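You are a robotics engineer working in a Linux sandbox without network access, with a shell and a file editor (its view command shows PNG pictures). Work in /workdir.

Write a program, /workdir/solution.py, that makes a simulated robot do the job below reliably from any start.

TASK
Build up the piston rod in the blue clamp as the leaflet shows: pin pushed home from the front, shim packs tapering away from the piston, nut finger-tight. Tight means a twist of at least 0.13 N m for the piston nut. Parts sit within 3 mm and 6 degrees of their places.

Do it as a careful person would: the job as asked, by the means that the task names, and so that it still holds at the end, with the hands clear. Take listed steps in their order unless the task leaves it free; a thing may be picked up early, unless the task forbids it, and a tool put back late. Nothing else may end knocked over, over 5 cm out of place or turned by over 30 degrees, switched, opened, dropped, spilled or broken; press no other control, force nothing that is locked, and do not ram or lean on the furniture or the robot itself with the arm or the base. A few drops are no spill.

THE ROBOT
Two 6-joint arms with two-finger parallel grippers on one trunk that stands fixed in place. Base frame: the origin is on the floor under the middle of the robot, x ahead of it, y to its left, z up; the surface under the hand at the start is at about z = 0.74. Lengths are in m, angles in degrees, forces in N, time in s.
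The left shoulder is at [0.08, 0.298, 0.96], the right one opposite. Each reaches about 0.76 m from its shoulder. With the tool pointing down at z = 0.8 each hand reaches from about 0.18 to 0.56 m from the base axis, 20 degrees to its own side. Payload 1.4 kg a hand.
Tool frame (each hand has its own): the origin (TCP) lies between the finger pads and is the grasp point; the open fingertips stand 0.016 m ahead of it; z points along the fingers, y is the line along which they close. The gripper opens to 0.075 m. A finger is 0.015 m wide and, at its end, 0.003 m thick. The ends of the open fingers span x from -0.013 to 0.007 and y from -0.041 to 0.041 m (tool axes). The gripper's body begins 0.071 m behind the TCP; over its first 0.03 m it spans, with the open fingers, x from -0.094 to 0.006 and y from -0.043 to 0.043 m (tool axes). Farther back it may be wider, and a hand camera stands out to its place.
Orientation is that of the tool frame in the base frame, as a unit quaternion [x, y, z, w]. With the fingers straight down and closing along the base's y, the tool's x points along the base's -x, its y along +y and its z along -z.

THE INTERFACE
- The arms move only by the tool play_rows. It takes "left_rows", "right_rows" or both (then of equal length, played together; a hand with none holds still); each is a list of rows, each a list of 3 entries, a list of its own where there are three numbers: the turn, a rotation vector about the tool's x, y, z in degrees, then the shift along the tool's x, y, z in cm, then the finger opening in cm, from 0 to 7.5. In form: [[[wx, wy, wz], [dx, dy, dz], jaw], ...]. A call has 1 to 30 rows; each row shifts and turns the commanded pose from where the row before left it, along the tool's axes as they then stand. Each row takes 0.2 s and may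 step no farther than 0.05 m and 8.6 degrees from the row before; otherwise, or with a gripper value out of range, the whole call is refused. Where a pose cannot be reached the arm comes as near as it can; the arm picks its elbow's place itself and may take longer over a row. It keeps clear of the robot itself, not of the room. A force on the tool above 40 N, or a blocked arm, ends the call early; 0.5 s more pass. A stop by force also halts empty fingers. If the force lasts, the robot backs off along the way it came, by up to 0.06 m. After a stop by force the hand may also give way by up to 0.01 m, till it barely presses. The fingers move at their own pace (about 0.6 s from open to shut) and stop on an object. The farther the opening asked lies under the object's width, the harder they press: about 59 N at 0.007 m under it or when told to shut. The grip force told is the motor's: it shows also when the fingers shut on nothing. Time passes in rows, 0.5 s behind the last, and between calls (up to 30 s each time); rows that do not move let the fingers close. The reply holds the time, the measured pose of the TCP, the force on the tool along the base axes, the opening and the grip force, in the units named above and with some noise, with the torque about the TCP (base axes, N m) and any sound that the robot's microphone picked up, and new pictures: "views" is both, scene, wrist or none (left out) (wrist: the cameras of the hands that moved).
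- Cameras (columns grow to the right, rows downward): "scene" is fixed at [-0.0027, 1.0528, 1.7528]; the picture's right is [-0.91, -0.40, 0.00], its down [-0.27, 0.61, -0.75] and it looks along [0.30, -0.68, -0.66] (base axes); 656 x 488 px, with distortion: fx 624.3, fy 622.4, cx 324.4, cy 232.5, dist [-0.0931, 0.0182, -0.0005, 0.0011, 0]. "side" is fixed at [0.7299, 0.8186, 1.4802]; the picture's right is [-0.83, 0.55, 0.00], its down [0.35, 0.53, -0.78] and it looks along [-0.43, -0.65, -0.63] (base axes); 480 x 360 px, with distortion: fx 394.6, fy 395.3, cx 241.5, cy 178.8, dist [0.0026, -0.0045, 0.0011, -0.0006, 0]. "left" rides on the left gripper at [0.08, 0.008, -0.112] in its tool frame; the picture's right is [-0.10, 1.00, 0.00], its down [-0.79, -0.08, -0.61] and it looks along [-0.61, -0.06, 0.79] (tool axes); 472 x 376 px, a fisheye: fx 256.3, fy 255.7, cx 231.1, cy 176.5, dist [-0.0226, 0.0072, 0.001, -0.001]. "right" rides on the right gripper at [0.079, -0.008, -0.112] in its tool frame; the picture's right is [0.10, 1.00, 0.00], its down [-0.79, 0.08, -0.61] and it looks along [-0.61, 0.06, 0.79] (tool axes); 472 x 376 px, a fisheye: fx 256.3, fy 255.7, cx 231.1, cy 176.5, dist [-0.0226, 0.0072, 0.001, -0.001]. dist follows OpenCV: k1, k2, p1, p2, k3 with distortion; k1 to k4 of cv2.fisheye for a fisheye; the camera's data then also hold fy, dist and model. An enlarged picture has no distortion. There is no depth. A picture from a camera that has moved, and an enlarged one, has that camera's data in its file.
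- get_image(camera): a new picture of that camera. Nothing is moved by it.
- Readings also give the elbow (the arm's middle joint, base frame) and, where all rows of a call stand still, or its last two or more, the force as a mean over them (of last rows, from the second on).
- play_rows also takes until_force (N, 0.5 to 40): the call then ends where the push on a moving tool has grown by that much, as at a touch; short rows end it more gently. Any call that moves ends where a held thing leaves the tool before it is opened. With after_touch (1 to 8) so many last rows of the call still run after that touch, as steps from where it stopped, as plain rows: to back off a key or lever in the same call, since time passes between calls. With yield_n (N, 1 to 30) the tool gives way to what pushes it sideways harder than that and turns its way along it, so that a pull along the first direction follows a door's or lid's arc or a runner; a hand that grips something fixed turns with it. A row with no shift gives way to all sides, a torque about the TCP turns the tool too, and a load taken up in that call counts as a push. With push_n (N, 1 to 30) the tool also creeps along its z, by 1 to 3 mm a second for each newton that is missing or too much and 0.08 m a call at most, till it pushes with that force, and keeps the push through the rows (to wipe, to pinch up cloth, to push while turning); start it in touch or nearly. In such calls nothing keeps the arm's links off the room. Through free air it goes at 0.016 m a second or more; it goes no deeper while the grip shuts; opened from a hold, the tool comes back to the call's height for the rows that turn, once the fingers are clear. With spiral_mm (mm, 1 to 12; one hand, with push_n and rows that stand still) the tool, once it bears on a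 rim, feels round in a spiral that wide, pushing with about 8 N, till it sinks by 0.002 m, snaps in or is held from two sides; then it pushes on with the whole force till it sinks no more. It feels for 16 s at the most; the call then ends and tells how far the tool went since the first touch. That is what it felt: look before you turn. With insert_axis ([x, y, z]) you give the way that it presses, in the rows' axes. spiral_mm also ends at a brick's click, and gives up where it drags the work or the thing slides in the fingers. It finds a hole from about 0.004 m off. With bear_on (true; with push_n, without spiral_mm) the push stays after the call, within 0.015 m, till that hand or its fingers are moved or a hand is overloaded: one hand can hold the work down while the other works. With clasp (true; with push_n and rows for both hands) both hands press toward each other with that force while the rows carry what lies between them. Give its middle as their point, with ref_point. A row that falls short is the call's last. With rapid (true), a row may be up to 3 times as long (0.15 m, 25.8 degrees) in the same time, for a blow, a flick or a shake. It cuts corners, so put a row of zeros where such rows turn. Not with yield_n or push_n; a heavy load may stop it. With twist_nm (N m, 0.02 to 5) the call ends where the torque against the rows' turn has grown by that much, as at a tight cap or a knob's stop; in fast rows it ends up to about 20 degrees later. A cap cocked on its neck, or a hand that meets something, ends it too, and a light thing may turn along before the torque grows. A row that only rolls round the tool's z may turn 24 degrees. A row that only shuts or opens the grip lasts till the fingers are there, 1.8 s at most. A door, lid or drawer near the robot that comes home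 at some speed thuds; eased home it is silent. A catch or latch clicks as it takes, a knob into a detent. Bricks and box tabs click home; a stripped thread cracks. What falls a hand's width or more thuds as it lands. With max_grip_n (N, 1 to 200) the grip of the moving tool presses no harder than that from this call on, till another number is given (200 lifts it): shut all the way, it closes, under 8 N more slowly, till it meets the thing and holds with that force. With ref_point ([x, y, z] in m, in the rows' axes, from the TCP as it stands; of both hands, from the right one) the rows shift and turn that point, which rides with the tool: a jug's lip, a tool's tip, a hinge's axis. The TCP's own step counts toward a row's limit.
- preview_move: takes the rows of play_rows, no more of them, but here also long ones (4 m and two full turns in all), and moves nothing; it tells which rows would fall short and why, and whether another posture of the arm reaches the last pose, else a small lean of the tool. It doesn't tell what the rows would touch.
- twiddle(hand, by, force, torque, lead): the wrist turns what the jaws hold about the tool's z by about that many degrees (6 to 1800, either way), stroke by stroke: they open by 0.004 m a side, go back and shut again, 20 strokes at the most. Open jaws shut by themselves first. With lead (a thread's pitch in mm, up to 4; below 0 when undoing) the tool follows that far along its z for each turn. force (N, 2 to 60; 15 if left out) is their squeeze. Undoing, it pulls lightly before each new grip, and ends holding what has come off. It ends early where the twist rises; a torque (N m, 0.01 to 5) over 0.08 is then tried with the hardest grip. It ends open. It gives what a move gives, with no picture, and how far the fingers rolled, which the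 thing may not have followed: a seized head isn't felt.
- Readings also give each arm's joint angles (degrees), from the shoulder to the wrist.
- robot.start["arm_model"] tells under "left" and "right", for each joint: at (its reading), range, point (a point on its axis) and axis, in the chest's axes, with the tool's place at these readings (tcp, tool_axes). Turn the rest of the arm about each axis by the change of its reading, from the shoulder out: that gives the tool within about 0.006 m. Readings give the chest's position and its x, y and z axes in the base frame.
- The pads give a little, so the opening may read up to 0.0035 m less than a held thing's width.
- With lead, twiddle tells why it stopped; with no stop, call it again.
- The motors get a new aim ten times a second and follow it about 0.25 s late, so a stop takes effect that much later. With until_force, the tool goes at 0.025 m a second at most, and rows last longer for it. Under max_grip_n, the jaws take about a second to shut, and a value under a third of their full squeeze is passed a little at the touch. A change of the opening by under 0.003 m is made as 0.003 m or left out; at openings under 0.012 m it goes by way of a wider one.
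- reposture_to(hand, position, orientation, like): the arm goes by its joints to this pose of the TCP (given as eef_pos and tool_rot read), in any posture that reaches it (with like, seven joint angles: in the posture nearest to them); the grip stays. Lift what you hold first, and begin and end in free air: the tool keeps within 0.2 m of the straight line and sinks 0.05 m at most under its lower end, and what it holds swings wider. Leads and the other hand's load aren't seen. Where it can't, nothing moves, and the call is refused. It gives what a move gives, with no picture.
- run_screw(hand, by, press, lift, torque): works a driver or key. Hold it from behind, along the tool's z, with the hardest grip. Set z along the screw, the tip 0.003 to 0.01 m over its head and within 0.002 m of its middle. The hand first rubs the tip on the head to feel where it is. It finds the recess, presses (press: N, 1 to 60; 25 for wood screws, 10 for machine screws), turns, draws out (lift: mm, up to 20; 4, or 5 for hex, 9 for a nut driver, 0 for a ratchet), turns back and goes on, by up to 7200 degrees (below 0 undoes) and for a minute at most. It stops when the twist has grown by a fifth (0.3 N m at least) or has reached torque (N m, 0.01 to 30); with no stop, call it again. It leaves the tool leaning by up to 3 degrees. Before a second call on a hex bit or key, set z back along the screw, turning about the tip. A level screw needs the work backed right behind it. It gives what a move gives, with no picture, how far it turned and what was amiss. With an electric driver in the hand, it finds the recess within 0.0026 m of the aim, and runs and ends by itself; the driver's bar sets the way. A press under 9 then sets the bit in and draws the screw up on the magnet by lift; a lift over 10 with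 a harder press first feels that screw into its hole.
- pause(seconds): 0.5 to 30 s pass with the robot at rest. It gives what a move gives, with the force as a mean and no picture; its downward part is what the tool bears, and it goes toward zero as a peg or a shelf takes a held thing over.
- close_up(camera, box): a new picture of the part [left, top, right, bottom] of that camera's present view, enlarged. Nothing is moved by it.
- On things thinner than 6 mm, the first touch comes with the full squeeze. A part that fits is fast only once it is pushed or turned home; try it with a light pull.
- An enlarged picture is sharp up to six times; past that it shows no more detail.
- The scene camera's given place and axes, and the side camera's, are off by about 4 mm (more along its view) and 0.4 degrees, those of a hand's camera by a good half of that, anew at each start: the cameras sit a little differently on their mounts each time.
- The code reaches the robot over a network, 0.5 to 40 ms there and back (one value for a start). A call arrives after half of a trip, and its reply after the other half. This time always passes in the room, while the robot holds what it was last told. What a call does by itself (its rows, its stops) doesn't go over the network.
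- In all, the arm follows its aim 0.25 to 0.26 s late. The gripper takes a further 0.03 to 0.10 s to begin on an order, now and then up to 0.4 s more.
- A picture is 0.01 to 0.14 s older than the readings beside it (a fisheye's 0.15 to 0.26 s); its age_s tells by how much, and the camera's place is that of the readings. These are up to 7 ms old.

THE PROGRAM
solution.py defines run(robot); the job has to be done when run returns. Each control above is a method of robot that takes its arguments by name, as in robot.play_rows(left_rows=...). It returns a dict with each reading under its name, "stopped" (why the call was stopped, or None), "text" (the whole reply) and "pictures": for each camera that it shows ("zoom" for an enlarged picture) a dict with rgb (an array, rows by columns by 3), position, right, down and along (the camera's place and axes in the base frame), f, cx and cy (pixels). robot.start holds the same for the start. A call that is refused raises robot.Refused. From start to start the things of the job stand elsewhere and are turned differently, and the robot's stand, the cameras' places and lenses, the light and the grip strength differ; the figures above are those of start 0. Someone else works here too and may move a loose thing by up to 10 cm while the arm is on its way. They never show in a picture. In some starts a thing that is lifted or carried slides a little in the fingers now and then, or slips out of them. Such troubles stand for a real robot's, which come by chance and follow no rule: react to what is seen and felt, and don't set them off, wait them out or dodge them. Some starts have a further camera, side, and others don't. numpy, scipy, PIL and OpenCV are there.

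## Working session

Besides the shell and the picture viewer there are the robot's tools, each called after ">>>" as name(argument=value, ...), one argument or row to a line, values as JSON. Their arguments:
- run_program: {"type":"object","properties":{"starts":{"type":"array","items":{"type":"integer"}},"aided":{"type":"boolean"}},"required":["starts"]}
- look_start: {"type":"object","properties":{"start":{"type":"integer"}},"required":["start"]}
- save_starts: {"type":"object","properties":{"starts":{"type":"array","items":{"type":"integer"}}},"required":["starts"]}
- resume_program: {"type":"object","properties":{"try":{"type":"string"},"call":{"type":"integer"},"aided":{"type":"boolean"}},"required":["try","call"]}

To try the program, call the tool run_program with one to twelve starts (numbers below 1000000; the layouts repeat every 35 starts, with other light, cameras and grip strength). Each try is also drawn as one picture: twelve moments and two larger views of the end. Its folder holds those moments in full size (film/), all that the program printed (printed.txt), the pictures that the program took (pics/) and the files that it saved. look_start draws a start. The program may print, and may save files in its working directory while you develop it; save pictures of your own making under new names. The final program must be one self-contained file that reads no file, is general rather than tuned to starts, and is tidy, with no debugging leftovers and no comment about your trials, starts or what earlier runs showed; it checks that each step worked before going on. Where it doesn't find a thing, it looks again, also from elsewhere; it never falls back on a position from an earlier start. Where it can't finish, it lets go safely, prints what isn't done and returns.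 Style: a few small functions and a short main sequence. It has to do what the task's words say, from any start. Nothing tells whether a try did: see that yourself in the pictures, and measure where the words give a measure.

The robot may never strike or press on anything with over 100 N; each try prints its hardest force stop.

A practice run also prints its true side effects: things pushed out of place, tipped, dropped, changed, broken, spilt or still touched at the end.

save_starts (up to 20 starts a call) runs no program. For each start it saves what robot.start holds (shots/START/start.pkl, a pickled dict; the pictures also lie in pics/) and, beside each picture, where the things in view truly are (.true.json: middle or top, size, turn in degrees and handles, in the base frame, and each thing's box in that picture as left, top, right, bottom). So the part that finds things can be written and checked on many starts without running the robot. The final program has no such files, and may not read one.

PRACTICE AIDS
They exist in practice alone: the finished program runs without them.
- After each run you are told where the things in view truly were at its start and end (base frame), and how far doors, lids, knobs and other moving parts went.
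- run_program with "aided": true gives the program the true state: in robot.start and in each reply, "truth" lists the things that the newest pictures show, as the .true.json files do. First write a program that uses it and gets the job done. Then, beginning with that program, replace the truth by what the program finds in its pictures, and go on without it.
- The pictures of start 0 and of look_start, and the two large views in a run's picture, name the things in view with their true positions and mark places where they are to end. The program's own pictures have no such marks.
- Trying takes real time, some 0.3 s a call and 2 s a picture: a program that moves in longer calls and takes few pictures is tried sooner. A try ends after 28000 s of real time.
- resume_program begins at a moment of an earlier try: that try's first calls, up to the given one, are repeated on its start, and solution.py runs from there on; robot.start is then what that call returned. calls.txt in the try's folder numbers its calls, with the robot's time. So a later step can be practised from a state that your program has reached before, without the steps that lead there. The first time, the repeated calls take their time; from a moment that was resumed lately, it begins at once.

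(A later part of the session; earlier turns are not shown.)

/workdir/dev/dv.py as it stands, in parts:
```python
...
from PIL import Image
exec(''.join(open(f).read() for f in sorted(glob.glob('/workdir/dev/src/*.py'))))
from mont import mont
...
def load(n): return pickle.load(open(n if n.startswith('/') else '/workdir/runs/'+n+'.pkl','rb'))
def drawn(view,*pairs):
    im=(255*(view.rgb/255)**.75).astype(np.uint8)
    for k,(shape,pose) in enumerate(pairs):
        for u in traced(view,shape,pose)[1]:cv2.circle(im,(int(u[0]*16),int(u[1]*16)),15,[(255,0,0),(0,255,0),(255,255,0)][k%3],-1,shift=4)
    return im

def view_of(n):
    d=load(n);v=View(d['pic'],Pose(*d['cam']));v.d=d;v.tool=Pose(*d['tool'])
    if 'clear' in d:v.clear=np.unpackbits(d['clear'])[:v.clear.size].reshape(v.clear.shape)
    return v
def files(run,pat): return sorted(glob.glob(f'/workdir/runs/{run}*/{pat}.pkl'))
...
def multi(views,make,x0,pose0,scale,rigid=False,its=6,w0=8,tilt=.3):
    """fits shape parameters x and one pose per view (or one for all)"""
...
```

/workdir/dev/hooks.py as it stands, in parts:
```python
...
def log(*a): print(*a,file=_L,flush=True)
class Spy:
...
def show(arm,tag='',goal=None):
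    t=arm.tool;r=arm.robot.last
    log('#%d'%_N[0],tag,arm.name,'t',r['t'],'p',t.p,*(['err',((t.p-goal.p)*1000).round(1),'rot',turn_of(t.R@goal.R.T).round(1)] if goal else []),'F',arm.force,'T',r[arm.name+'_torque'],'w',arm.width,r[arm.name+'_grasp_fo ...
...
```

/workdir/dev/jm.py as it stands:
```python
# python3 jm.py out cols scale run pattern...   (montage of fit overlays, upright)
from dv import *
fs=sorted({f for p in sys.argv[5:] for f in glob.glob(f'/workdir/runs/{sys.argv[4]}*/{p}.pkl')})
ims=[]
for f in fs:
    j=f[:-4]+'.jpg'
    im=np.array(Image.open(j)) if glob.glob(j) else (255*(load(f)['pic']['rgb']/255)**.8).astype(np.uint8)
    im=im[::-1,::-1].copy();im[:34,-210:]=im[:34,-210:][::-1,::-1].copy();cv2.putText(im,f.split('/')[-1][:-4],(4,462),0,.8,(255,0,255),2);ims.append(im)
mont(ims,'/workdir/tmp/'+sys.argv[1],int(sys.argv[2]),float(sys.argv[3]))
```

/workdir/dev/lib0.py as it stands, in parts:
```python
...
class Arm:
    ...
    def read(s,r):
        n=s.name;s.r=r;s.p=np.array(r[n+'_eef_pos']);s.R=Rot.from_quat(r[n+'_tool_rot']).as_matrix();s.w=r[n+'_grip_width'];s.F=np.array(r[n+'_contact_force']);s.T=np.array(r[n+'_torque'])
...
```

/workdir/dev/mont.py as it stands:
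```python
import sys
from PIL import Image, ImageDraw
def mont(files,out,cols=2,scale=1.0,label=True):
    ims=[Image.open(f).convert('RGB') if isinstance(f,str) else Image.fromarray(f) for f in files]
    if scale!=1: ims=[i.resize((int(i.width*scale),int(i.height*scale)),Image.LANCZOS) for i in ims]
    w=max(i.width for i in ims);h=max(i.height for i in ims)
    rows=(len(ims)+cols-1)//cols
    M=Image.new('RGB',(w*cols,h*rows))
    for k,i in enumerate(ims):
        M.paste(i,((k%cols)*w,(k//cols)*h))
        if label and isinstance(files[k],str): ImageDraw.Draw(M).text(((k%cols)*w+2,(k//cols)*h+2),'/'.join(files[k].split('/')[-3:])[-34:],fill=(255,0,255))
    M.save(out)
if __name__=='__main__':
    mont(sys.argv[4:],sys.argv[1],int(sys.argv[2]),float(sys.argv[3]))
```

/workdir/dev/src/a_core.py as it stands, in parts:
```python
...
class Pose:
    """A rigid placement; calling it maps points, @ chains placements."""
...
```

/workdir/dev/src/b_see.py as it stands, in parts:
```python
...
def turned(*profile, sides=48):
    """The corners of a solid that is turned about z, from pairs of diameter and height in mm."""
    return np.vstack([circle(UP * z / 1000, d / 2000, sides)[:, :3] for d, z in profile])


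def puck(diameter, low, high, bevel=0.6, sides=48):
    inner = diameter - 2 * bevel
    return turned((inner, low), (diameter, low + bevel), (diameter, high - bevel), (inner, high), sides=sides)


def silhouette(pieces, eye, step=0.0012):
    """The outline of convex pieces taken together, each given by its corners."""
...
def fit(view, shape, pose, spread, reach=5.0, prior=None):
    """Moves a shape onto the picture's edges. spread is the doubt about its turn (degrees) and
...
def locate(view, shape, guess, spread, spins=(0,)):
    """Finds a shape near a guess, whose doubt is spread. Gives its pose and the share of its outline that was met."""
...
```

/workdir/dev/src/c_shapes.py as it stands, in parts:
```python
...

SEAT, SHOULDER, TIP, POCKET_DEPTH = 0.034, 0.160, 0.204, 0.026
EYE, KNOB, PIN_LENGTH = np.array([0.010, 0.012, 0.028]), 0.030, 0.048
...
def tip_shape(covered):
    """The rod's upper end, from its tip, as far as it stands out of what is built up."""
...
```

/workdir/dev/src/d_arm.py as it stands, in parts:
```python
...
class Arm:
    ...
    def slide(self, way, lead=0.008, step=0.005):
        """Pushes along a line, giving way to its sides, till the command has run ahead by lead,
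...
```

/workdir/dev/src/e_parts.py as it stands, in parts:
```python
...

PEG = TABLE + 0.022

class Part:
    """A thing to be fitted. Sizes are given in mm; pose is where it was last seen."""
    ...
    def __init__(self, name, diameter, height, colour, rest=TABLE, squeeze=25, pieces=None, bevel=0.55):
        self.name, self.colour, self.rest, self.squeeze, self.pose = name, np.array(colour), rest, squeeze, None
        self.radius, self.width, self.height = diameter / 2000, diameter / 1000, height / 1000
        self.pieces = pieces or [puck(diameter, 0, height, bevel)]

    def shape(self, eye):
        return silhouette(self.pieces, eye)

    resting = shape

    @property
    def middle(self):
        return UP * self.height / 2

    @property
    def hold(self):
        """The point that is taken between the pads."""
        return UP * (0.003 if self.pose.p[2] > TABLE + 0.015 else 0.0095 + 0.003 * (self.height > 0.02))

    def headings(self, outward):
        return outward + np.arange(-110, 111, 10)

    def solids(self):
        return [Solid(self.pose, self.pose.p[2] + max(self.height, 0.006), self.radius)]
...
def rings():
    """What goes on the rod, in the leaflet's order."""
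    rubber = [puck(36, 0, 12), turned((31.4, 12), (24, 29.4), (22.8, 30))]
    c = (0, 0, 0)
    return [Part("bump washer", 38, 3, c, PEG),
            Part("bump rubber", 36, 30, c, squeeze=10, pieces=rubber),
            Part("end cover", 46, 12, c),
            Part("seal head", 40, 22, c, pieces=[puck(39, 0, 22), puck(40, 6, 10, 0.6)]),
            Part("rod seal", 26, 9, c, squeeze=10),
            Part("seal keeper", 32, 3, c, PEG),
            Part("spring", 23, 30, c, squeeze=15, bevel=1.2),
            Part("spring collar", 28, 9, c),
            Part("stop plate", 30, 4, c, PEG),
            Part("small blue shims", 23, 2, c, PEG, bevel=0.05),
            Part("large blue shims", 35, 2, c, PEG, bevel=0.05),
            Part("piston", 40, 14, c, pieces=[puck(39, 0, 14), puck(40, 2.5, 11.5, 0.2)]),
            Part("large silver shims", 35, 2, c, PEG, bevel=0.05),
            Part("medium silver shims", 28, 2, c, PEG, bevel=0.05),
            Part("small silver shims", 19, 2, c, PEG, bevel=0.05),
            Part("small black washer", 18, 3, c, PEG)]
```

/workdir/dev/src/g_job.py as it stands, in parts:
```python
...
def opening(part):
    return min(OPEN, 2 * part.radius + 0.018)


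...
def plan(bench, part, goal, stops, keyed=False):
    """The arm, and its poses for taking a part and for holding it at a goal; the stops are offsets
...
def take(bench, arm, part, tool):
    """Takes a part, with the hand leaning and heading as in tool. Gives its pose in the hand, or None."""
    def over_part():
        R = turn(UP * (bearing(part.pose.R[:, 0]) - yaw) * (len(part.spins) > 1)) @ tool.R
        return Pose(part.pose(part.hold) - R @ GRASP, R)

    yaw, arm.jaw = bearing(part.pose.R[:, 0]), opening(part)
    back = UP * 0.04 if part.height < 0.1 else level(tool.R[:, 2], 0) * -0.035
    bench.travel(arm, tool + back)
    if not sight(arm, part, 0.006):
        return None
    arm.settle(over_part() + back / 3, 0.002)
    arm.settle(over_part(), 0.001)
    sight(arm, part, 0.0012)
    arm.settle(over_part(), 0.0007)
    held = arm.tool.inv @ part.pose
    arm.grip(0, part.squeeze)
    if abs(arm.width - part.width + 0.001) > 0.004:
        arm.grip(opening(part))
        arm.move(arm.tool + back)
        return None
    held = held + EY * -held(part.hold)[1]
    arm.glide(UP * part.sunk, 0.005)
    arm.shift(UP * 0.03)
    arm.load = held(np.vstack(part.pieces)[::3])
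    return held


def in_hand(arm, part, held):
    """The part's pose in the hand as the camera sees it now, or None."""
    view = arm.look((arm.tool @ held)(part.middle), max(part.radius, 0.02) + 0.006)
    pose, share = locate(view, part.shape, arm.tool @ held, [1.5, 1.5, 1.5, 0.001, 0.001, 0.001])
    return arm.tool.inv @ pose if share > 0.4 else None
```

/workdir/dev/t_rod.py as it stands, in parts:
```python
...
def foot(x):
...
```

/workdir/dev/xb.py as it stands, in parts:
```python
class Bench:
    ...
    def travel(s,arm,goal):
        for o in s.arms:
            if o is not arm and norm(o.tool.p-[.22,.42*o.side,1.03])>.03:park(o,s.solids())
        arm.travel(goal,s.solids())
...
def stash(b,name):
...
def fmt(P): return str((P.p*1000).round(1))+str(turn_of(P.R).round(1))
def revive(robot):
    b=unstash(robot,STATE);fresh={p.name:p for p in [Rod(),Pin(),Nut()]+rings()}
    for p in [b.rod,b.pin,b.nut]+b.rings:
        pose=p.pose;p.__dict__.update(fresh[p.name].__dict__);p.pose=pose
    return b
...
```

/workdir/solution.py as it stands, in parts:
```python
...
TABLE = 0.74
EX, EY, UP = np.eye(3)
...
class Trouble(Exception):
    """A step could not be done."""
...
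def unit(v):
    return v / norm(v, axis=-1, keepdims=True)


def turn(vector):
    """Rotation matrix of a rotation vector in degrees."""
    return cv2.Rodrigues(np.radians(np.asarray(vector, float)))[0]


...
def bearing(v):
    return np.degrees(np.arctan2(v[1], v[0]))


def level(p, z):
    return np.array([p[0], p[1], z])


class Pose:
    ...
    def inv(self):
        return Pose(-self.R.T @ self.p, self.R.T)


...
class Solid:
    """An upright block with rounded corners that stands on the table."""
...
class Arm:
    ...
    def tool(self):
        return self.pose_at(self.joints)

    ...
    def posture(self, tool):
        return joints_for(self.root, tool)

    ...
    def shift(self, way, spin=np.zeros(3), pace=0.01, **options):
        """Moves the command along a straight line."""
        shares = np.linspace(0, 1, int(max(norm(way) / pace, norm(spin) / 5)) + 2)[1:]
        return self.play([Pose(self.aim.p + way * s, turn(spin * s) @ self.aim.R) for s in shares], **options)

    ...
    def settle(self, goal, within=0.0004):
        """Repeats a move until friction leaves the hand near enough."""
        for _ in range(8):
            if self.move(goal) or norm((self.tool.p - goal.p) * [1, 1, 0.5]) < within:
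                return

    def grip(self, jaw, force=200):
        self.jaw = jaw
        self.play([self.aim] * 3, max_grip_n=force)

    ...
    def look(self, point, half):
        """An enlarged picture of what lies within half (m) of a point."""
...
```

>>> resume_program(
  try="016_start0",
  call=169,
)

```text
start 0: the program ran to its end; ended at 431 s after 246 calls; force stops 0; side effects: none; picture: runs/017_start0/film.png
truly, at the start (base frame, m): eyed piston rod middle [0.516, 0.453, 0.852], turned -101.0 degrees; clamp pin middle [0.497, 0.355, 0.772], turned -101.0 degrees; bump washer middle [0.486, -0.106, 0.763], turned -54.0 degrees; bump rubber middle [0.287, 0.233, 0.755], turned -47.0 degrees; end cover middle [0.366, 0.159, 0.746], turned 50.0 degrees; seal head middle [0.673, 0.283, 0.751], turned 22.0 degrees; rod seal middle [0.314, 0.071, 0.744], turned -46.0 degrees; seal keeper middle [0.411, -0.249, 0.763], turned -54.0 degrees; top-out spring middle [0.327, 0.471, 0.755], turned 113.0 degrees; spring collar middle [0.311, 0.351, 0.744], turned -98.0 degrees; stop plate middle [0.512, -0.265, 0.764], turned -54.0 degrees; small shim pack middle [0.528, -0.164, 0.763], turned -54.0 degrees; large shim pack middle [0.454, -0.307, 0.763], turned -54.0 degrees; banded piston middle [0.388, 0.3, 0.747], turned 71.0 degrees; large shim pack middle [0.47, -0.206, 0.763], turned -54.0 degrees; medium shim pack middle [0.369, -0.19, 0.763], turned -54.0 degrees
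truly, at the end (base frame, m): eyed piston rod middle [0.48, 0.08, 0.876], turned -90.0 degrees; clamp pin middle [0.468, 0.08, 0.788], turned -91.0 degrees; bump washer middle [0.48, 0.08, 0.811], turned -40.0 degrees; bump rubber middle [0.48, 0.08, 0.828], turned -72.0 degrees; end cover middle [0.48, 0.08, 0.849], turned 47.0 degrees; seal head middle [0.48, 0.08, 0.866], turned 8.0 degrees; rod seal middle [0.48, 0.08, 0.877], turned -32.0 degrees; seal keeper middle [0.411, -0.248, 0.763], turned -54.0 degrees; top-out spring middle [0.327, 0.471, 0.755], turned 113.0 degrees; spring collar middle [0.311, 0.351, 0.744], turned -98.0 degrees; stop plate middle [0.512, -0.264, 0.764], turned -54.0 degrees; small shim pack middle [0.528, -0.164, 0.763], turned -54.0 degrees; large shim pack middle [0.454, -0.307, 0.763], turned -54.0 degrees; banded piston middle [0.388, 0.3, 0.747], turned 71.0 degrees; large shim pack middle [0.47, -0.206, 0.763], turned -54.0 degrees; medium shim pack middle [0.369, -0.19, 0.763], turned -54.0 degrees
```

```bash
cd /workdir; cat runs/017*/log.txt | cut -c1-150; cd dev;  python3 jm.py a.jpg 7 .4 017 '*'
```

```text
== bump washer 0.034
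left [-43.  54.  84.  -3.  -0.   0.] [-27.  12.  97.  25.  -0.  -0.]
#190 took left t 200.3 p [ 0.4922 -0.0951  0.8083] F [-0.4  0.1 -0.3] T [-0.02, -0.03, 0.01] w 0.0368 21.4
held [ 4.2 -0.  13.2][ -86.7 -111.2   35.2]
in hand [ 0.  -0.3  0.3][0.  0.5 0.1]
tip [  3.1   2.  203.1][-0.1 -0.4 -0. ] 0.9444444444444444
#197 hover left t 208.2 p [0.484  0.0924 0.9966] err [-0.  -0.1  7.4] rot [-0.2  0.3  0.1] F [-0.7  0.4 -0.6] T [0.0, -0.02, 0.0] w 0.0368 20.8
in hand [ 0. -0. -0.][-0. -0. -0.]
tip [  2.9   2.3 203.4][-0.1 -0.3  0. ] 0.9351851851851852
#208 hover left t 215.6 p [0.4837 0.0929 0.9918] err [0.1 0.1 2.3] rot [-0.1  0.5 -0.1] F [ 1.4 -0.1  0.2] T [0.02, 0.04, -0.02] w 0.0368 21.0
left -0.0022099932119088554
#211 on left t 219.0 p [0.4825 0.0922 0.9776] err [ -1.2  -0.5 -11.9] rot [-0.1  0.2 -0.2] F [0.3 0.  0.4] T [0.04, 0.02, 0.0] w 0.0368 20.9
#213 shoulder left t 220.9 p [0.4834 0.0923 0.9517] err [ -0.3  -0.4 -37.8] rot [-0.1  0.2 -0.1] F [0.  0.9 0.5] T [-0.01, -0.02, -0.01] w 0.0368 21.4
left 0.0009631678809612788
#216 past left t 224.3 p [0.4837 0.0919 0.9387] err [  0.   -0.8 -50.8] rot [-0.3 -0.4 -0.2] F [-0.6  0.1 -0.7] T [0.01, 0.0, -0.02] w 0.0368 20.5
left 0.0007131505476870581
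#219 low left t 227.7 p [0.4832 0.0905 0.8932] err [ -0.5  -2.2 -96.3] rot [-0.3 -0.4 -0.4] F [-0.9 -0.3  0.2] T [-0.03, 0.03, -0.02] w 0.0368 21.3
drop 0.07302317459180133
seat [ 0.5 -2.5  1. ][ 0.1  0.1 -0. ] 0.8072289156626506
STASH ring0 call 223
== bump rubber 0.037000000000000005
right [66. 55. 85. -5.  0.  0.] [42. 39. 57. 39. -0.  0.]
#242 took right t 258.5 p [0.29   0.2325 0.7944] F [ 0.3  0.7 -1. ] T [-0.01, 0.0, 0.0] w 0.0334 8.5
held [11.1  0.  19.1][  24.5 -132.3  -10.3]
in hand [-0.3  1.   0.3][ 1.3 -1.4 -0.1]
tip [  0.5  -1.3 202.6][ 0.1 -0.2 -0. ] 0.7745098039215687
#254 hover right t 269.9 p [0.4833 0.0822 1.0056] err [-0.4  0.1  7.9] rot [ 0.1  0.  -0.1] F [0.  0.5 0. ] T [0.02, -0.01, 0.0] w 0.0334 8.7
in hand [-0. -0. -0.][-0.   0.2 -0.1]
tip [  0.3  -1.8 202.6][ 0.2 -0.4 -0. ] 0.8367346938775511
#266 hover right t 278.1 p [0.4832 0.0818 0.9996] err [-0.3  0.2  1.9] rot [-0.   0.2 -0. ] F [0.5 1.3 0.5] T [0.01, 0.01, -0.01] w 0.0334 8.2
left 0.00034455270459908885
#268 on right t 280.3 p [0.4818 0.0806 0.988 ] err [-1.8 -1.  -9.8] rot [-0.2  0.5 -0. ] F [ 0.3  0.7 -0.6] T [0.02, 0.0, 0.02] w 0.0342 13.7
#270 shoulder right t 282.2 p [0.484  0.0816 0.9602] err [  0.4   0.  -37.5] rot [ 0.1  0.1 -0.1] F [ 1.1  1.3 -0.1] T [0.02, 0.02, -0.02] w 0.0352 14
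left -0.0006585272653519946
#273 past right t 285.6 p [0.484  0.0817 0.9456] err [  0.5   0.1 -52.1] rot [ 0.1 -0.1 -0.1] F [ 0.3  0.  -0.1] T [0.03, 0.04, 0.0] w 0.0352 14.4
left -0.001067298359484048
#276 low right t 288.7 p [0.484  0.0822 0.909 ] err [  0.4   0.6 -88.7] rot [ 0.2 -0.1  0. ] F [ 0.2  0.5 -0.1] T [0.01, 0.0, 0.0] w 0.0352 15.2
drop 0.07932872086754941
seat [1.1 0.3 1.6][-0.1 -0.2 -0.1] 0.8648648648648649
STASH ring1 call 280
== end cover 0.067
left [-25.  23. 156. -44.  -0.   0.] [-27.  12.  96.  27.  -0.  -0.]
#295 took left t 313.0 p [0.3679 0.1657 0.7882] F [-0.2  0.3 -1.1] T [0.0, -0.04, 0.01] w 0.0446 21.4
held [ 8.3 -0.  16.9][-159.7  -21.7   65.9]
in hand [-0.9  0.3  0. ][-0.  -0.4 -0.2]
tip [  2.5   0.6 202.9][-0.1 -0.3  0.2] 0.970873786407767
#302 hover left t 320.7 p [0.4829 0.0921 1.0012] err [-0.3  0.2  6.4] rot [ 0.1  0.3 -0.1] F [ 1.9 -1.3  0.7] T [0.03, 0.08, -0.01] w 0.0446 21.3
in hand [-0.6 -0.2 -0.1][-0.   0.2 -0.1]
tip [  2.5   0.8 200.7][-0.2 -0.5  0.3] 0.93
#309 hover left t 325.2 p [0.4828 0.0923 0.9954] err [0.  0.1 2.7] rot [-0.1  0.   0. ] F [ 1.1 -0.1 -0.1] T [-0.02, 0.02, 0.01] w 0.0446 21.1
left 6.926064270117507e-05
#312 on left t 328.6 p [0.483  0.092  0.9834] err [ 0.3 -0.2 -9.3] rot [-0.3 -0.5 -0. ] F [-0.3 -0.2  0. ] T [-0.01, 0.04, -0.01] w 0.0446 20.8
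#314 shoulder left t 330.5 p [0.4822 0.0923 0.9565] err [ -0.5   0.1 -36.2] rot [-0.1 -0.3  0.1] F [ 0.3 -0.1  0.4] T [-0.02, 0.02, -0.01] w 0.0446 20
left -0.0015208271405630202
#317 past left t 333.9 p [0.4843 0.0905 0.941 ] err [  1.6  -1.7 -51.7] rot [-0.1 -0.4 -0.1] F [ 0.  -0.6  0.3] T [0.01, -0.01, 0.0] w 0.0446 21.1
left -1.547339538809922e-05
#320 low left t 337.0 p [0.4843 0.0906 0.9005] err [  1.6  -1.6 -92.2] rot [-0.2 -0.6 -0.1] F [ 1.  -0.3  0.2] T [0.0, -0.02, 0.01] w 0.0446 21.1
drop 0.04477970973899373
seat [ 3.8 -2.6  2.5][0.3 0.4 0. ] 0.6880733944954128
STASH ring2 call 324
== seal head 0.079
left [-1. 60. 75.  0.  0. -0.] [-27.  12.  96.  27.  -0.  -0.]
#340 took left t 357.6 p [0.6673 0.2993 0.794 ] F [ 3.9  0.1 -1.2] T [0.04, 0.04, 0.04] w 0.0396 23.2
held [10.4  0.2 18.4][-122.7  -80.2   52.9]
in hand [-0.7 -2.3  2.2][-0.8  0.5  0.3]
tip [  2.5   0.8 203.4][-0.  -0.2 -0. ] 0.9807692307692307
#348 hover left t 366.9 p [0.4818 0.0925 1.0045] err [-0.1  0.7  8.9] rot [0.3 0.2 0.2] F [ 0.5 -0.1 -0.9] T [0.01, 0.01, -0.02] w 0.0396 24.0
in hand [-0.3 -0.6 -0.2][-0.1  0.2 -0.2]
tip [  3.4   2.  201.5][-0.2 -0.4  0. ] 0.8666666666666667
#357 hover left t 372.8 p [0.4821 0.0932 0.9966] err [-0.1 -0.1  2.7] rot [ 0.1 -0.  -0.1] F [ 0.   0.9 -0.6] T [0.03, 0.0, 0.01] w 0.0396 23.6
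left 0.0006894828455691233
#360 on left t 376.2 p [0.4813 0.0936 0.9853] err [-0.9  0.3 -8.6] rot [-0.1 -0.1 -0. ] F [-0.7 -0.5  1. ] T [0.05, 0.07, -0.02] w 0.0396 23.6
#362 shoulder left t 378.1 p [0.4817 0.094  0.9571] err [ -0.5   0.7 -36.7] rot [-0.2 -0.2 -0.1] F [-0.1  0.7  0.2] T [0.0, 0.03, 0.03] w 0.0396 23.7
left 0.008813920684043285
#366 past left t 382.2 p [0.4847 0.0927 0.9522] err [  2.5  -0.6 -41.7] rot [-0.5 -1.2 -0.1] F [-2.   1.7 -0.6] T [-0.04, 0.01, -0.01] w 0.0396 23.7
left 0.048931116894785354
#368 low left t 384.2 p [0.4847 0.0917 0.9514] err [  2.5  -1.6 -42.5] rot [-0.8 -1.6 -0. ] F [-0.8  0.5 -0.4] T [-0.02, -0.02, 0.0] w 0.0394 23.9
drop 0.03312994628431083
seat [-2.8  1.2  5.2][0.4 0.5 0.1] 0.8434782608695652
STASH ring3 call 372
== rod seal 0.101
left [-42.  23. 154. -43.   0.  -0.] [-27.  12.  96.  27.  -0.  -0.]
#387 took left t 403.0 p [0.3172 0.076  0.791 ] F [ 1.7 -0.6 -2.1] T [-0.02, -0.04, -0.02] w 0.0224 7.1
held [ 8.7  0.  17.5][ -97.7 -102.6   41.1]
in hand [ 1.3  0.3 -0.7][-0.1 -0.4  0. ]
tip [  3.6   2.1 203.1][-0.1 -0.2  0. ] 0.9904761904761905
#395 hover left t 411.6 p [0.4841 0.092  1.004 ] err [-0.2  0.6  7.7] rot [ 0.1 -0.  -0.1] F [ 2.2 -0.8  0.2] T [0.02, 0.01, 0.03] w 0.0224 7.2
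in hand [-0.1 -0.4 -0. ][-0.  -0.3 -0. ]
tip [  3.3   2.3 203.3][-0.1 -0.4 -0. ] 0.9351851851851852
#400 hover left t 414.6 p [0.4834 0.0916 0.9993] err [-0.4 -0.2  2.9] rot [ 0.4 -0.4 -0.1] F [ 1.2 -0.4  0.5] T [0.02, 0.02, 0.01] w 0.0224 7.2
left 0.0007848326787566091
#403 on left t 418.6 p [0.4836 0.092  0.9881] err [-0.2  0.2 -8.4] rot [ 0.3 -0.7  0. ] F [-0.2 -0.2 -0.9] T [0.01, 0.0, -0.01] w 0.0252 13.4
#405 shoulder left t 420.4 p [0.4843 0.0922 0.9588] err [  0.5   0.4 -37.7] rot [-0.  -0.2 -0. ] F [-0.3  0.6  0. ] T [0.02, 0.02, 0.02] w 0.0252 13.8
left 0.0006813772606731761
#408 past left t 423.8 p [0.4853 0.0909 0.9455] err [  1.5  -0.9 -51. ] rot [-0.3 -0.2 -0. ] F [0.2 0.2 1. ] T [0.03, 0.03, 0.03] w 0.0252 14.1
left -0.0005380415575411135
#411 low left t 427.0 p [0.4845 0.0907 0.9045] err [  0.7  -1.1 -92. ] rot [-0.1 -0.2  0. ] F [ 0.2 -0.2  0.4] T [0.02, 0.01, -0.04] w 0.0252 14.8
drop 0.011520711176280118
seat [-0.3 -1.5 -1.3][ 0.4  0.  -0. ] 0.47540983606557374
STASH ring4 call 415
```

View /workdir/tmp/a.jpg

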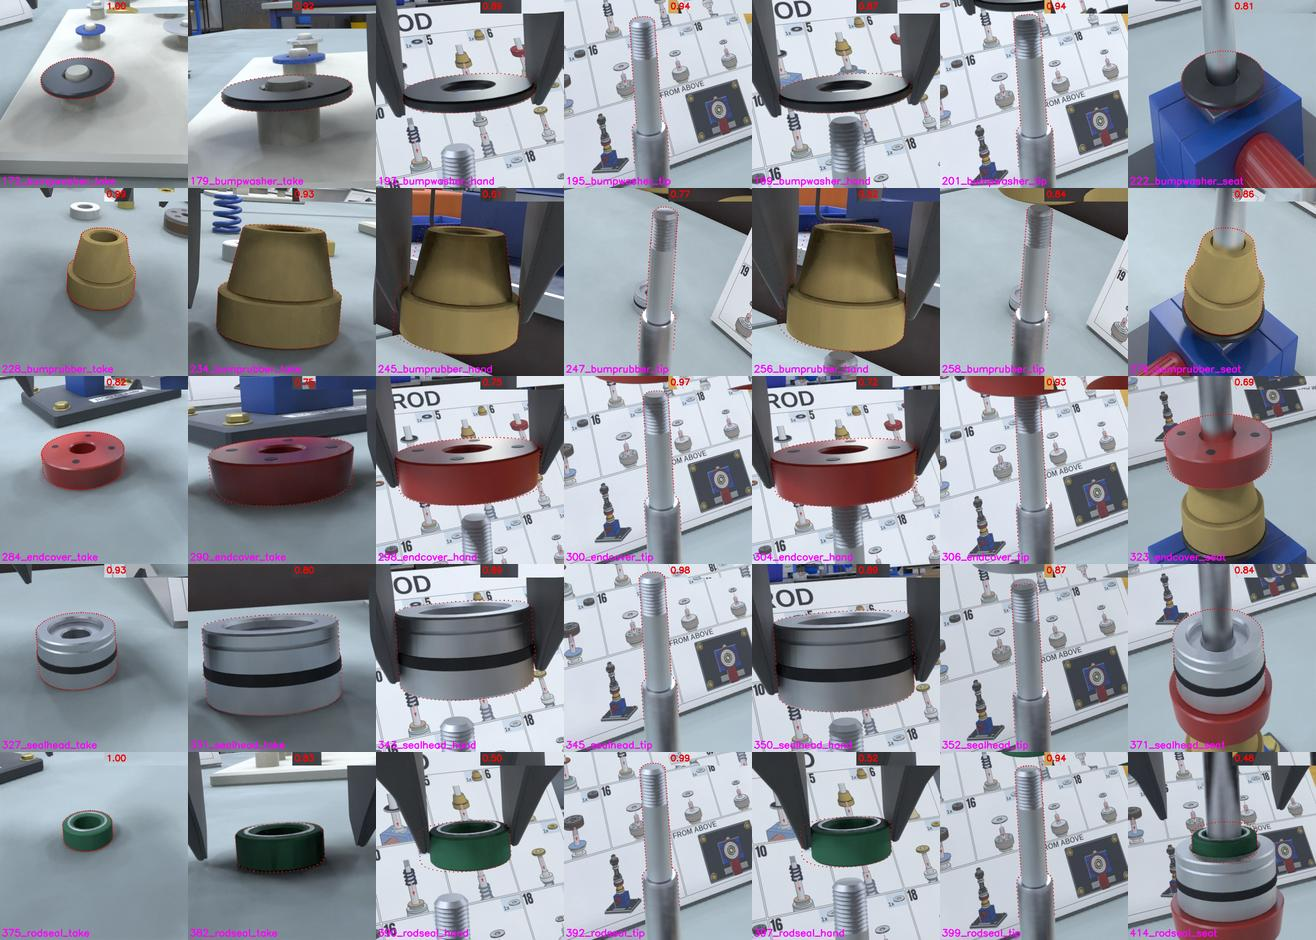

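```bash
cd /workdir/dev
python3 jm.py a.jpg 3 .9 017 '350*' '304*' '397*'; python3 - <<'E'
from PIL import Image
im=Image.open('/workdir/runs/017_start0/film.png');print(im.size)
E
```

```text
(1280, 1000)
```

View /workdir/tmp/a.jpg

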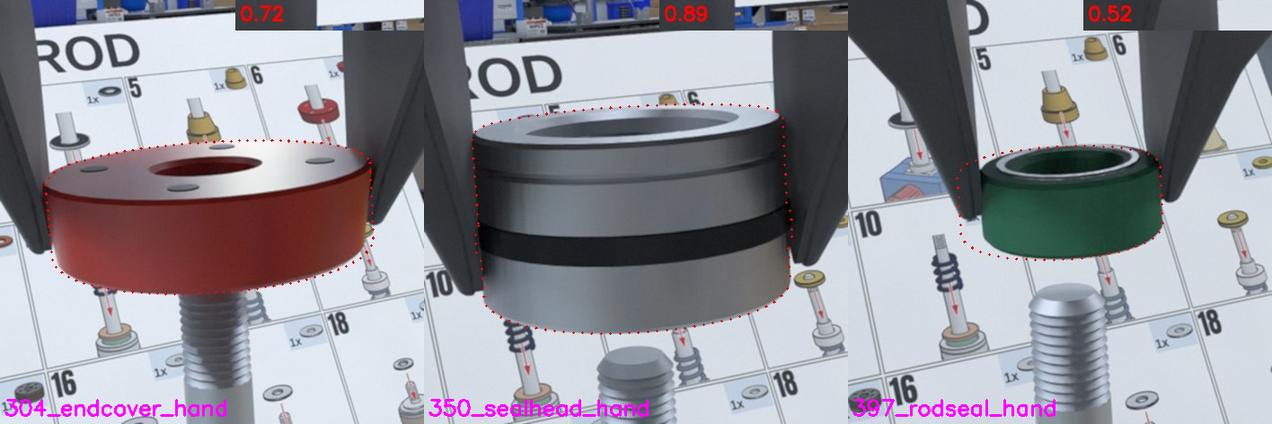

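```bash
cd /workdir/dev; cat > t_prof.py <<'E'
from dv import *
P={p.name:p for p in rings()}
def go(name,pats,make,x0,scale):
    vs=[view_of(f) for r,p in pats for f in files(r,p)];part=P[name];ps=[];ok=[]
    for v in vs:
        g=Pose(v.d['point']-part.middle);p,sh=locate(v,lambda e:silhouette(make(x0),e),g,[.7,.7,1,.004,.004,.003])
        if sh>.55:ok.append(v);ps.append(p)
    x,ps,rms=multi(ok,lambda x:(lambda e:silhouette(make(x),e)),x0,ps,scale,w0=4,tilt=1)
    print(name,len(ok),len(vs),x.round(2),round(rms,3),[round(fit(v,lambda e:silhouette(make(x),e),p,[.7,.7,1,.003,.003,.003],2)[1],2) for v,p in zip(ok,ps)])
    return [drawn(v,(lambda e:silhouette(make(x),e),p))[::-1,::-1] for v,p in zip(ok,ps)]
if __name__=='__main__':
    ims=go('end cover',[('017','*endcover_[th]a*'),('010','*end_cover*')],lambda x:[turned((x[0],0),(x[1],x[2]),(46,x[3]),(46,12-x[4]),(46-2*x[4],12))],[43,44.2,.6,9,.6],[2,2,.3,2,.3])[1:3]
    ims+=go('seal head',[('017','*sealhead_[th]a*'),('010','*seal_head*')],lambda x:[puck(x[0],0,22,x[1]),puck(x[2],x[3],x[4],.3)],[39,.55,39.8,7,11],[2,.3,2,1,1])[1:3]
    ims+=go('piston',[('010','*piston*')],lambda x:[puck(x[0],0,14,x[1]),puck(x[2],x[3],x[4],.1)],[39,.55,40,2.5,11.5],[2,.3,2,1,1])
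    ims+=go('bump rubber',[('017','*rubber_take*'),('010','*rubber*')],lambda x:[puck(36,0,x[0],x[1]),turned((x[2],x[0]),(x[3],29.4),(x[3]-1.2,30))],[12,.6,31.4,24],[1,.3,1,1])[1:2]
    ims+=go('spring collar',[('010','*collar*')],lambda x:[puck(28,0,x[0],x[1])],[9,.55],[1,.3])[1:]
    mont(ims,'/workdir/tmp/a.jpg',4,.68)
E
python3 t_prof.py
```

```text
end cover 6 6 [41.77 43.11  0.52 11.23  0.51] 0.186 [np.float64(0.91), np.float64(0.91), np.float64(0.92), np.float64(0.93), np.float64(0.9), np.float64(0.81)]
seal head 4 6 [39.1   0.7  39.79  7.49 11.22] 0.203 [np.float64(0.93), np.float64(0.85), np.float64(0.85), np.float64(0.9)]
piston 1 2 [39.2   0.46 39.79  2.5  11.5 ] 0.206 [np.float64(0.88)]
bump rubber 4 4 [11.91  0.54 31.31 24.07] 0.18 [np.float64(0.99), np.float64(0.93), np.float64(0.91), np.float64(0.96)]Traceback (most recent call last):
  File "/workdir/dev/t_prof.py", line 16, in <module>
    ims+=go('spring collar',[('010','*collar*')],lambda x:[puck(28,0,x[0],x[1])],[9,.55],[1,.3])[1:]
         ~~^^^^^^^^^^^^^^^^^^^^^^^^^^^^^^^^^^^^^^^^^^^^^^^^^^^^^^^^^^^^^^^^^^^^^^^^^^^^^^^^^^^^^
  File "/workdir/dev/t_prof.py", line 8, in go
    x,ps,rms=multi(ok,lambda x:(lambda e:silhouette(make(x),e)),x0,ps,scale,w0=4,tilt=1)
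             ~~~~~^^^^^^^^^^^^^^^^^^^^^^^^^^^^^^^^^^^^^^^^^^^^^^^^^^^^^^^^^^^^^^^^^^^^^^
  File "/workdir/dev/dv.py", line 36, in multi
    A=np.vstack(rows);b=np.concatenate(rhs);D=np.r_[1/np.array(scale,float),np.tile([1/tilt,1/tilt,.1,.05,.05,.05],len(views))]
    return _nx.concatenate(arrs, 0, dtype=dtype, casting=casting)
           ~~~~~~~~~~~~~~~^^^^^^^^^^^^^^^^^^^^^^^^^^^^^^^^^^^^^^^
ValueError: need at least one array to concatenate
```

View /workdir/tmp/a.jpg

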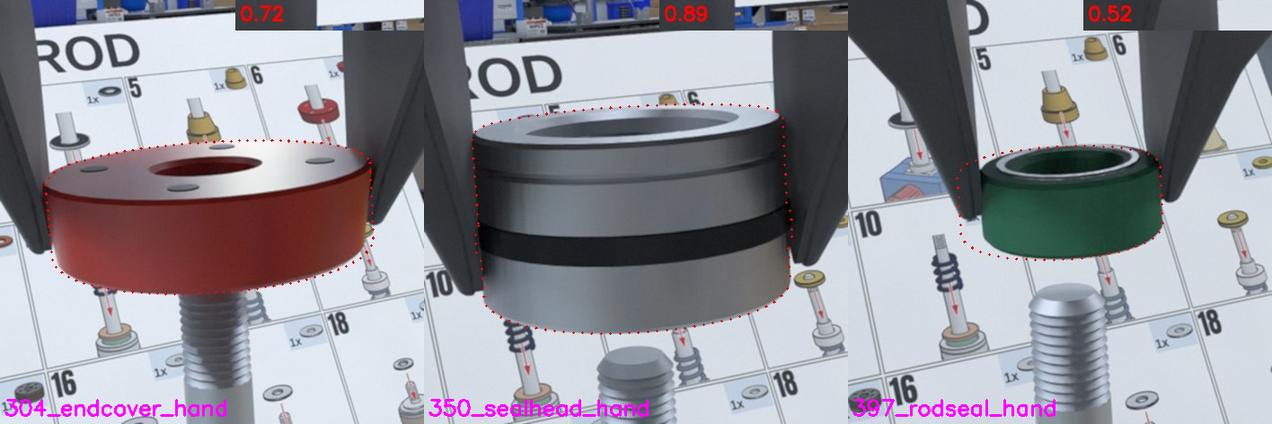

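```bash
cd /workdir/dev; cat > build.py <<'E'
import sys,glob,base64,zlib,re
s=''.join(open(f).read() for f in sorted(glob.glob('/workdir/dev/src/*.py')))
if len(sys.argv)>1:
    s=s.replace('#~ ','')+'\n'+open('/workdir/dev/hooks.py').read()
    for a in sys.argv[1:]:
        if a.endswith('.pk'): s+='\nSTATE=%r\n'%base64.b64encode(zlib.compress(open(glob.glob('/workdir/runs/'+a)[0],'rb').read()))
        else: s+='\n'+open('/workdir/dev/'+a).read()
else: s=re.sub(r'(?m)^ *#~ .*\n','',s)
open('/workdir/solution.py','w').write(s.rstrip('\n')+'\n')
compile(s,'solution.py','exec')
E
python3 - <<'E'
s=open('src/c_shapes.py').read()
s=s.replace("SEAT, SHOULDER, TIP, POCKET_DEPTH = 0.034, 0.160, 0.204, 0.026","SEAT, SHOULDER, TIP, POCKET_DEPTH = 0.035, 0.159, 0.203, 0.026")
open('src/c_shapes.py','w').write(s)
s=open('src/e_parts.py').read()
s=s.replace('Part("end cover", 46, 12, c)','Part("end cover", 46, 12, c, pieces=[turned((41.8, 0), (43.1, 0.5), (46, 11.3), (45, 12))])')
s=s.replace("[puck(39, 0, 22), puck(40, 6, 10, 0.6)]","[puck(39.1, 0, 22, 0.7), puck(39.8, 7.5, 11.2, 0.3)]").replace("[puck(39, 0, 14), puck(40, 2.5, 11.5, 0.2)]","[puck(39.2, 0, 14), puck(39.8, 2.5, 11.5, 0.1)]")
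s=s.replace("""    resting = shape
""","""    resting = shape

    def squeezed(self, width):
        \"\"\"Its shape between the fingers.\"\"\"
        if self.squeeze > SOFT:
            return self.shape
        return lambda eye: silhouette([piece * [1, min(1, (width + 0.0006) / self.width), 1] for piece in self.pieces], eye)
""").replace("PEG = TABLE + 0.022","PEG, SOFT = TABLE + 0.022, 10").replace("squeeze=10","squeeze=SOFT")
open('src/e_parts.py','w').write(s)
s=open('src/g_job.py').read()
s=s.replace('''    held = arm.tool.inv @ part.pose
''','''    held = arm.tool.inv @ (part.pose if len(part.spins) > 1 else Pose(part.pose.p, turn(UP * bearing(tool.R[:, 2]))))
''').replace("locate(view, part.shape, arm.tool @ held, [1.5, 1.5, 1.5, 0.001, 0.001, 0.001])","locate(view, part.squeezed(arm.width), arm.tool @ held, [1, 2, 1, 0.0015, 0.0006, 0.0015])")
s=s.replace("if abs(arm.width - part.width + 0.001) > 0.004:","if not 0.75 * part.width < arm.width < part.width + 0.003:")
open('src/g_job.py','w').write(s)
E
cat > x7.py <<'E'
def upright(pose): return Pose(pose.p,turn(UP*bearing(pose.R[:,0])))
def deepest(tool):
    c,s=-tool.R[2,2],-tool.R[2,0]
    return min((.0815-.005*s)/c,.096*s+.0815*c-.004)-.009
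def enter(arm,mouth,depth):
    ahead=unit(level(mouth.R[:,2],0))
    for along,aside in [(0,0),(1,0),(-1,0),(2,0),(-2,0),(0,1),(0,-1),(3,0),(-3,0)]:
        spot=mouth+.0012*(along*ahead+aside*mouth.R[:,1])
        arm.settle(spot+UP*.0035,.0005);show(arm,'hover',spot)
        arm.slide(UP*(spot.p[2]-depth-arm.tool.p[2]),lead=.006);show(arm,'slid %s %s'%(along,aside),spot)
        if arm.tool.p[2]<spot.p[2]-depth+.0025: return spot
    raise Trouble('caught')
def thread(b,ring):
    tag=ring.name.replace(' ','')[:12];tip=b.foot@Pose(UP*TIP)
    if ring.name=='stop plate':b.top=SHOULDER
    if ring.name=='rod seal':b.top-=.004
    seat=b.top-TIP;log('==',ring.name,b.top)
    arm,tk,put=plan(b,ring,tip,[UP*.02,UP*max(seat+.008,-.09)]);log(arm.name,arm.posture(tk).round(),arm.posture(put).round())
    TAG[0]=tag+'_take';held=take(b,arm,ring,tk);show(arm,'took');b.loose.remove(ring)
    tip=b.tips.get(arm.name,tip)
    b.travel(arm,put+UP*.015+(tip.p-b.foot(UP*TIP)))
    for gap in (.009,0):
        TAG[0]=tag+'_hand';h=in_hand(arm,ring,held);log('in hand',h and fmt(held.inv@h));held=h or held
        TAG[0]=tag+'_tip';v=arm.look(tip(UP*-.026),.032,True);T,sh=locate(v,tip_shape(b.top),tip,[.7,.7,1,.003,.003,.002]);log('tip',fmt(b.foot.inv@T),round(sh,2));tip=T
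        mouth=Pose(tip.p,upright(arm.tool@held).R)@held.inv
        if gap:arm.settle(mouth+UP*gap,.001)
    b.tips[arm.name]=Pose(tip.p,b.foot.R);TAG[0]=tag+'_down'
    low=max(seat+max(.0115-ring.hold[2],.003),ring.hold[2]*-1-deepest(mouth))
    mouth=enter(arm,mouth,min(.008,-low))
    if low<-.044: enter(arm,mouth+UP*-.044,min(.008,-.044-low))
    rest=mouth.p[2]+low-arm.tool.p[2]
    if rest<-.001:log('left',arm.slide(UP*rest,step=.015));show(arm,'low',mouth)
    log('drop',low-seat);arm.grip(opening(ring));arm.load=arm.load[:0]
    TAG[0]=tag+'_seat';want=Pose(b.foot(UP*b.top)+(tip.p-b.foot(UP*TIP)));v=arm.look(want(ring.middle),.03,True)
    P,sh=locate(v,ring.shape,want,[1,1,1,.002,.002,.002]);log('seat',fmt(want.inv@P),sh)
    arm.shift(level(arm.tool.R[:,2],0)*-.06)
    b.built.append(Solid(b.foot,b.foot.p[2]+b.top+ring.height,ring.radius));b.top+=ring.height
def run(robot):
    robot=Spy(robot);b=revive(robot)
    b.top=.107
    for ring in [r for r in b.rings if r in b.loose][:COUNT]:
        thread(b,ring);stash(b,'ring%d'%b.rings.index(ring))
COUNT=11
E
python3 build.py xc.py xb.py '017*/state_ring4.pk' x7.py
```

```text
(no output)
```

>>> resume_program(
  try="017_start0",
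  call=415,
)

```text
start 0: the program crashed; ended at 978 s after 559 calls; force stops 0; side effects: vr bright medium is still touched; picture: runs/018_start0/film.png
truly, at the start (base frame, m): eyed piston rod middle [0.516, 0.453, 0.852], turned -101.0 degrees; clamp pin middle [0.497, 0.355, 0.772], turned -101.0 degrees; bump washer middle [0.486, -0.106, 0.763], turned -54.0 degrees; bump rubber middle [0.287, 0.233, 0.755], turned -47.0 degrees; end cover middle [0.366, 0.159, 0.746], turned 50.0 degrees; seal head middle [0.673, 0.283, 0.751], turned 22.0 degrees; rod seal middle [0.314, 0.071, 0.744], turned -46.0 degrees; seal keeper middle [0.411, -0.249, 0.763], turned -54.0 degrees; top-out spring middle [0.327, 0.471, 0.755], turned 113.0 degrees; spring collar middle [0.311, 0.351, 0.744], turned -98.0 degrees; stop plate middle [0.512, -0.265, 0.764], turned -54.0 degrees; small shim pack middle [0.528, -0.164, 0.763], turned -54.0 degrees; large shim pack middle [0.454, -0.307, 0.763], turned -54.0 degrees; banded piston middle [0.388, 0.3, 0.747], turned 71.0 degrees; large shim pack middle [0.47, -0.206, 0.763], turned -54.0 degrees; medium shim pack middle [0.369, -0.19, 0.763], turned -54.0 degrees
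truly, at the end (base frame, m): eyed piston rod middle [0.48, 0.08, 0.876], turned -90.0 degrees; clamp pin middle [0.468, 0.08, 0.788], turned -90.0 degrees; bump washer middle [0.48, 0.08, 0.811], turned -40.0 degrees; bump rubber middle [0.48, 0.08, 0.828], turned -72.0 degrees; end cover middle [0.48, 0.08, 0.849], turned 48.0 degrees; seal head middle [0.48, 0.08, 0.866], turned 8.0 degrees; rod seal middle [0.48, 0.08, 0.877], turned -31.0 degrees; seal keeper middle [0.48, 0.08, 0.883], turned -40.0 degrees; top-out spring middle [0.48, 0.079, 0.899], turned 45.0 degrees; spring collar middle [0.48, 0.08, 0.919], turned -177.0 degrees; stop plate middle [0.48, 0.08, 0.936], turned -16.0 degrees; small shim pack middle [0.48, 0.08, 0.939], turned -36.0 degrees; large shim pack middle [0.48, 0.08, 0.941], turned -12.0 degrees; banded piston middle [0.48, 0.08, 0.949], turned 44.0 degrees; large shim pack middle [0.48, 0.08, 0.957], turned -35.0 degrees; medium shim pack middle [0.469, 0.088, 0.978], turned -25.0 degrees
Traceback (most recent call last):
  File "solution.py", line 1011, in run
    thread(b,ring);stash(b,'ring%d'%b.rings.index(ring))
    ~~~~~~^^^^^^^^
  File "solution.py", line 998, in thread
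    mouth=enter(arm,mouth,min(.008,-low))
  File "solution.py", line 981, in enter
    raise Trouble('caught')
<run_path>.Trouble: caught
```

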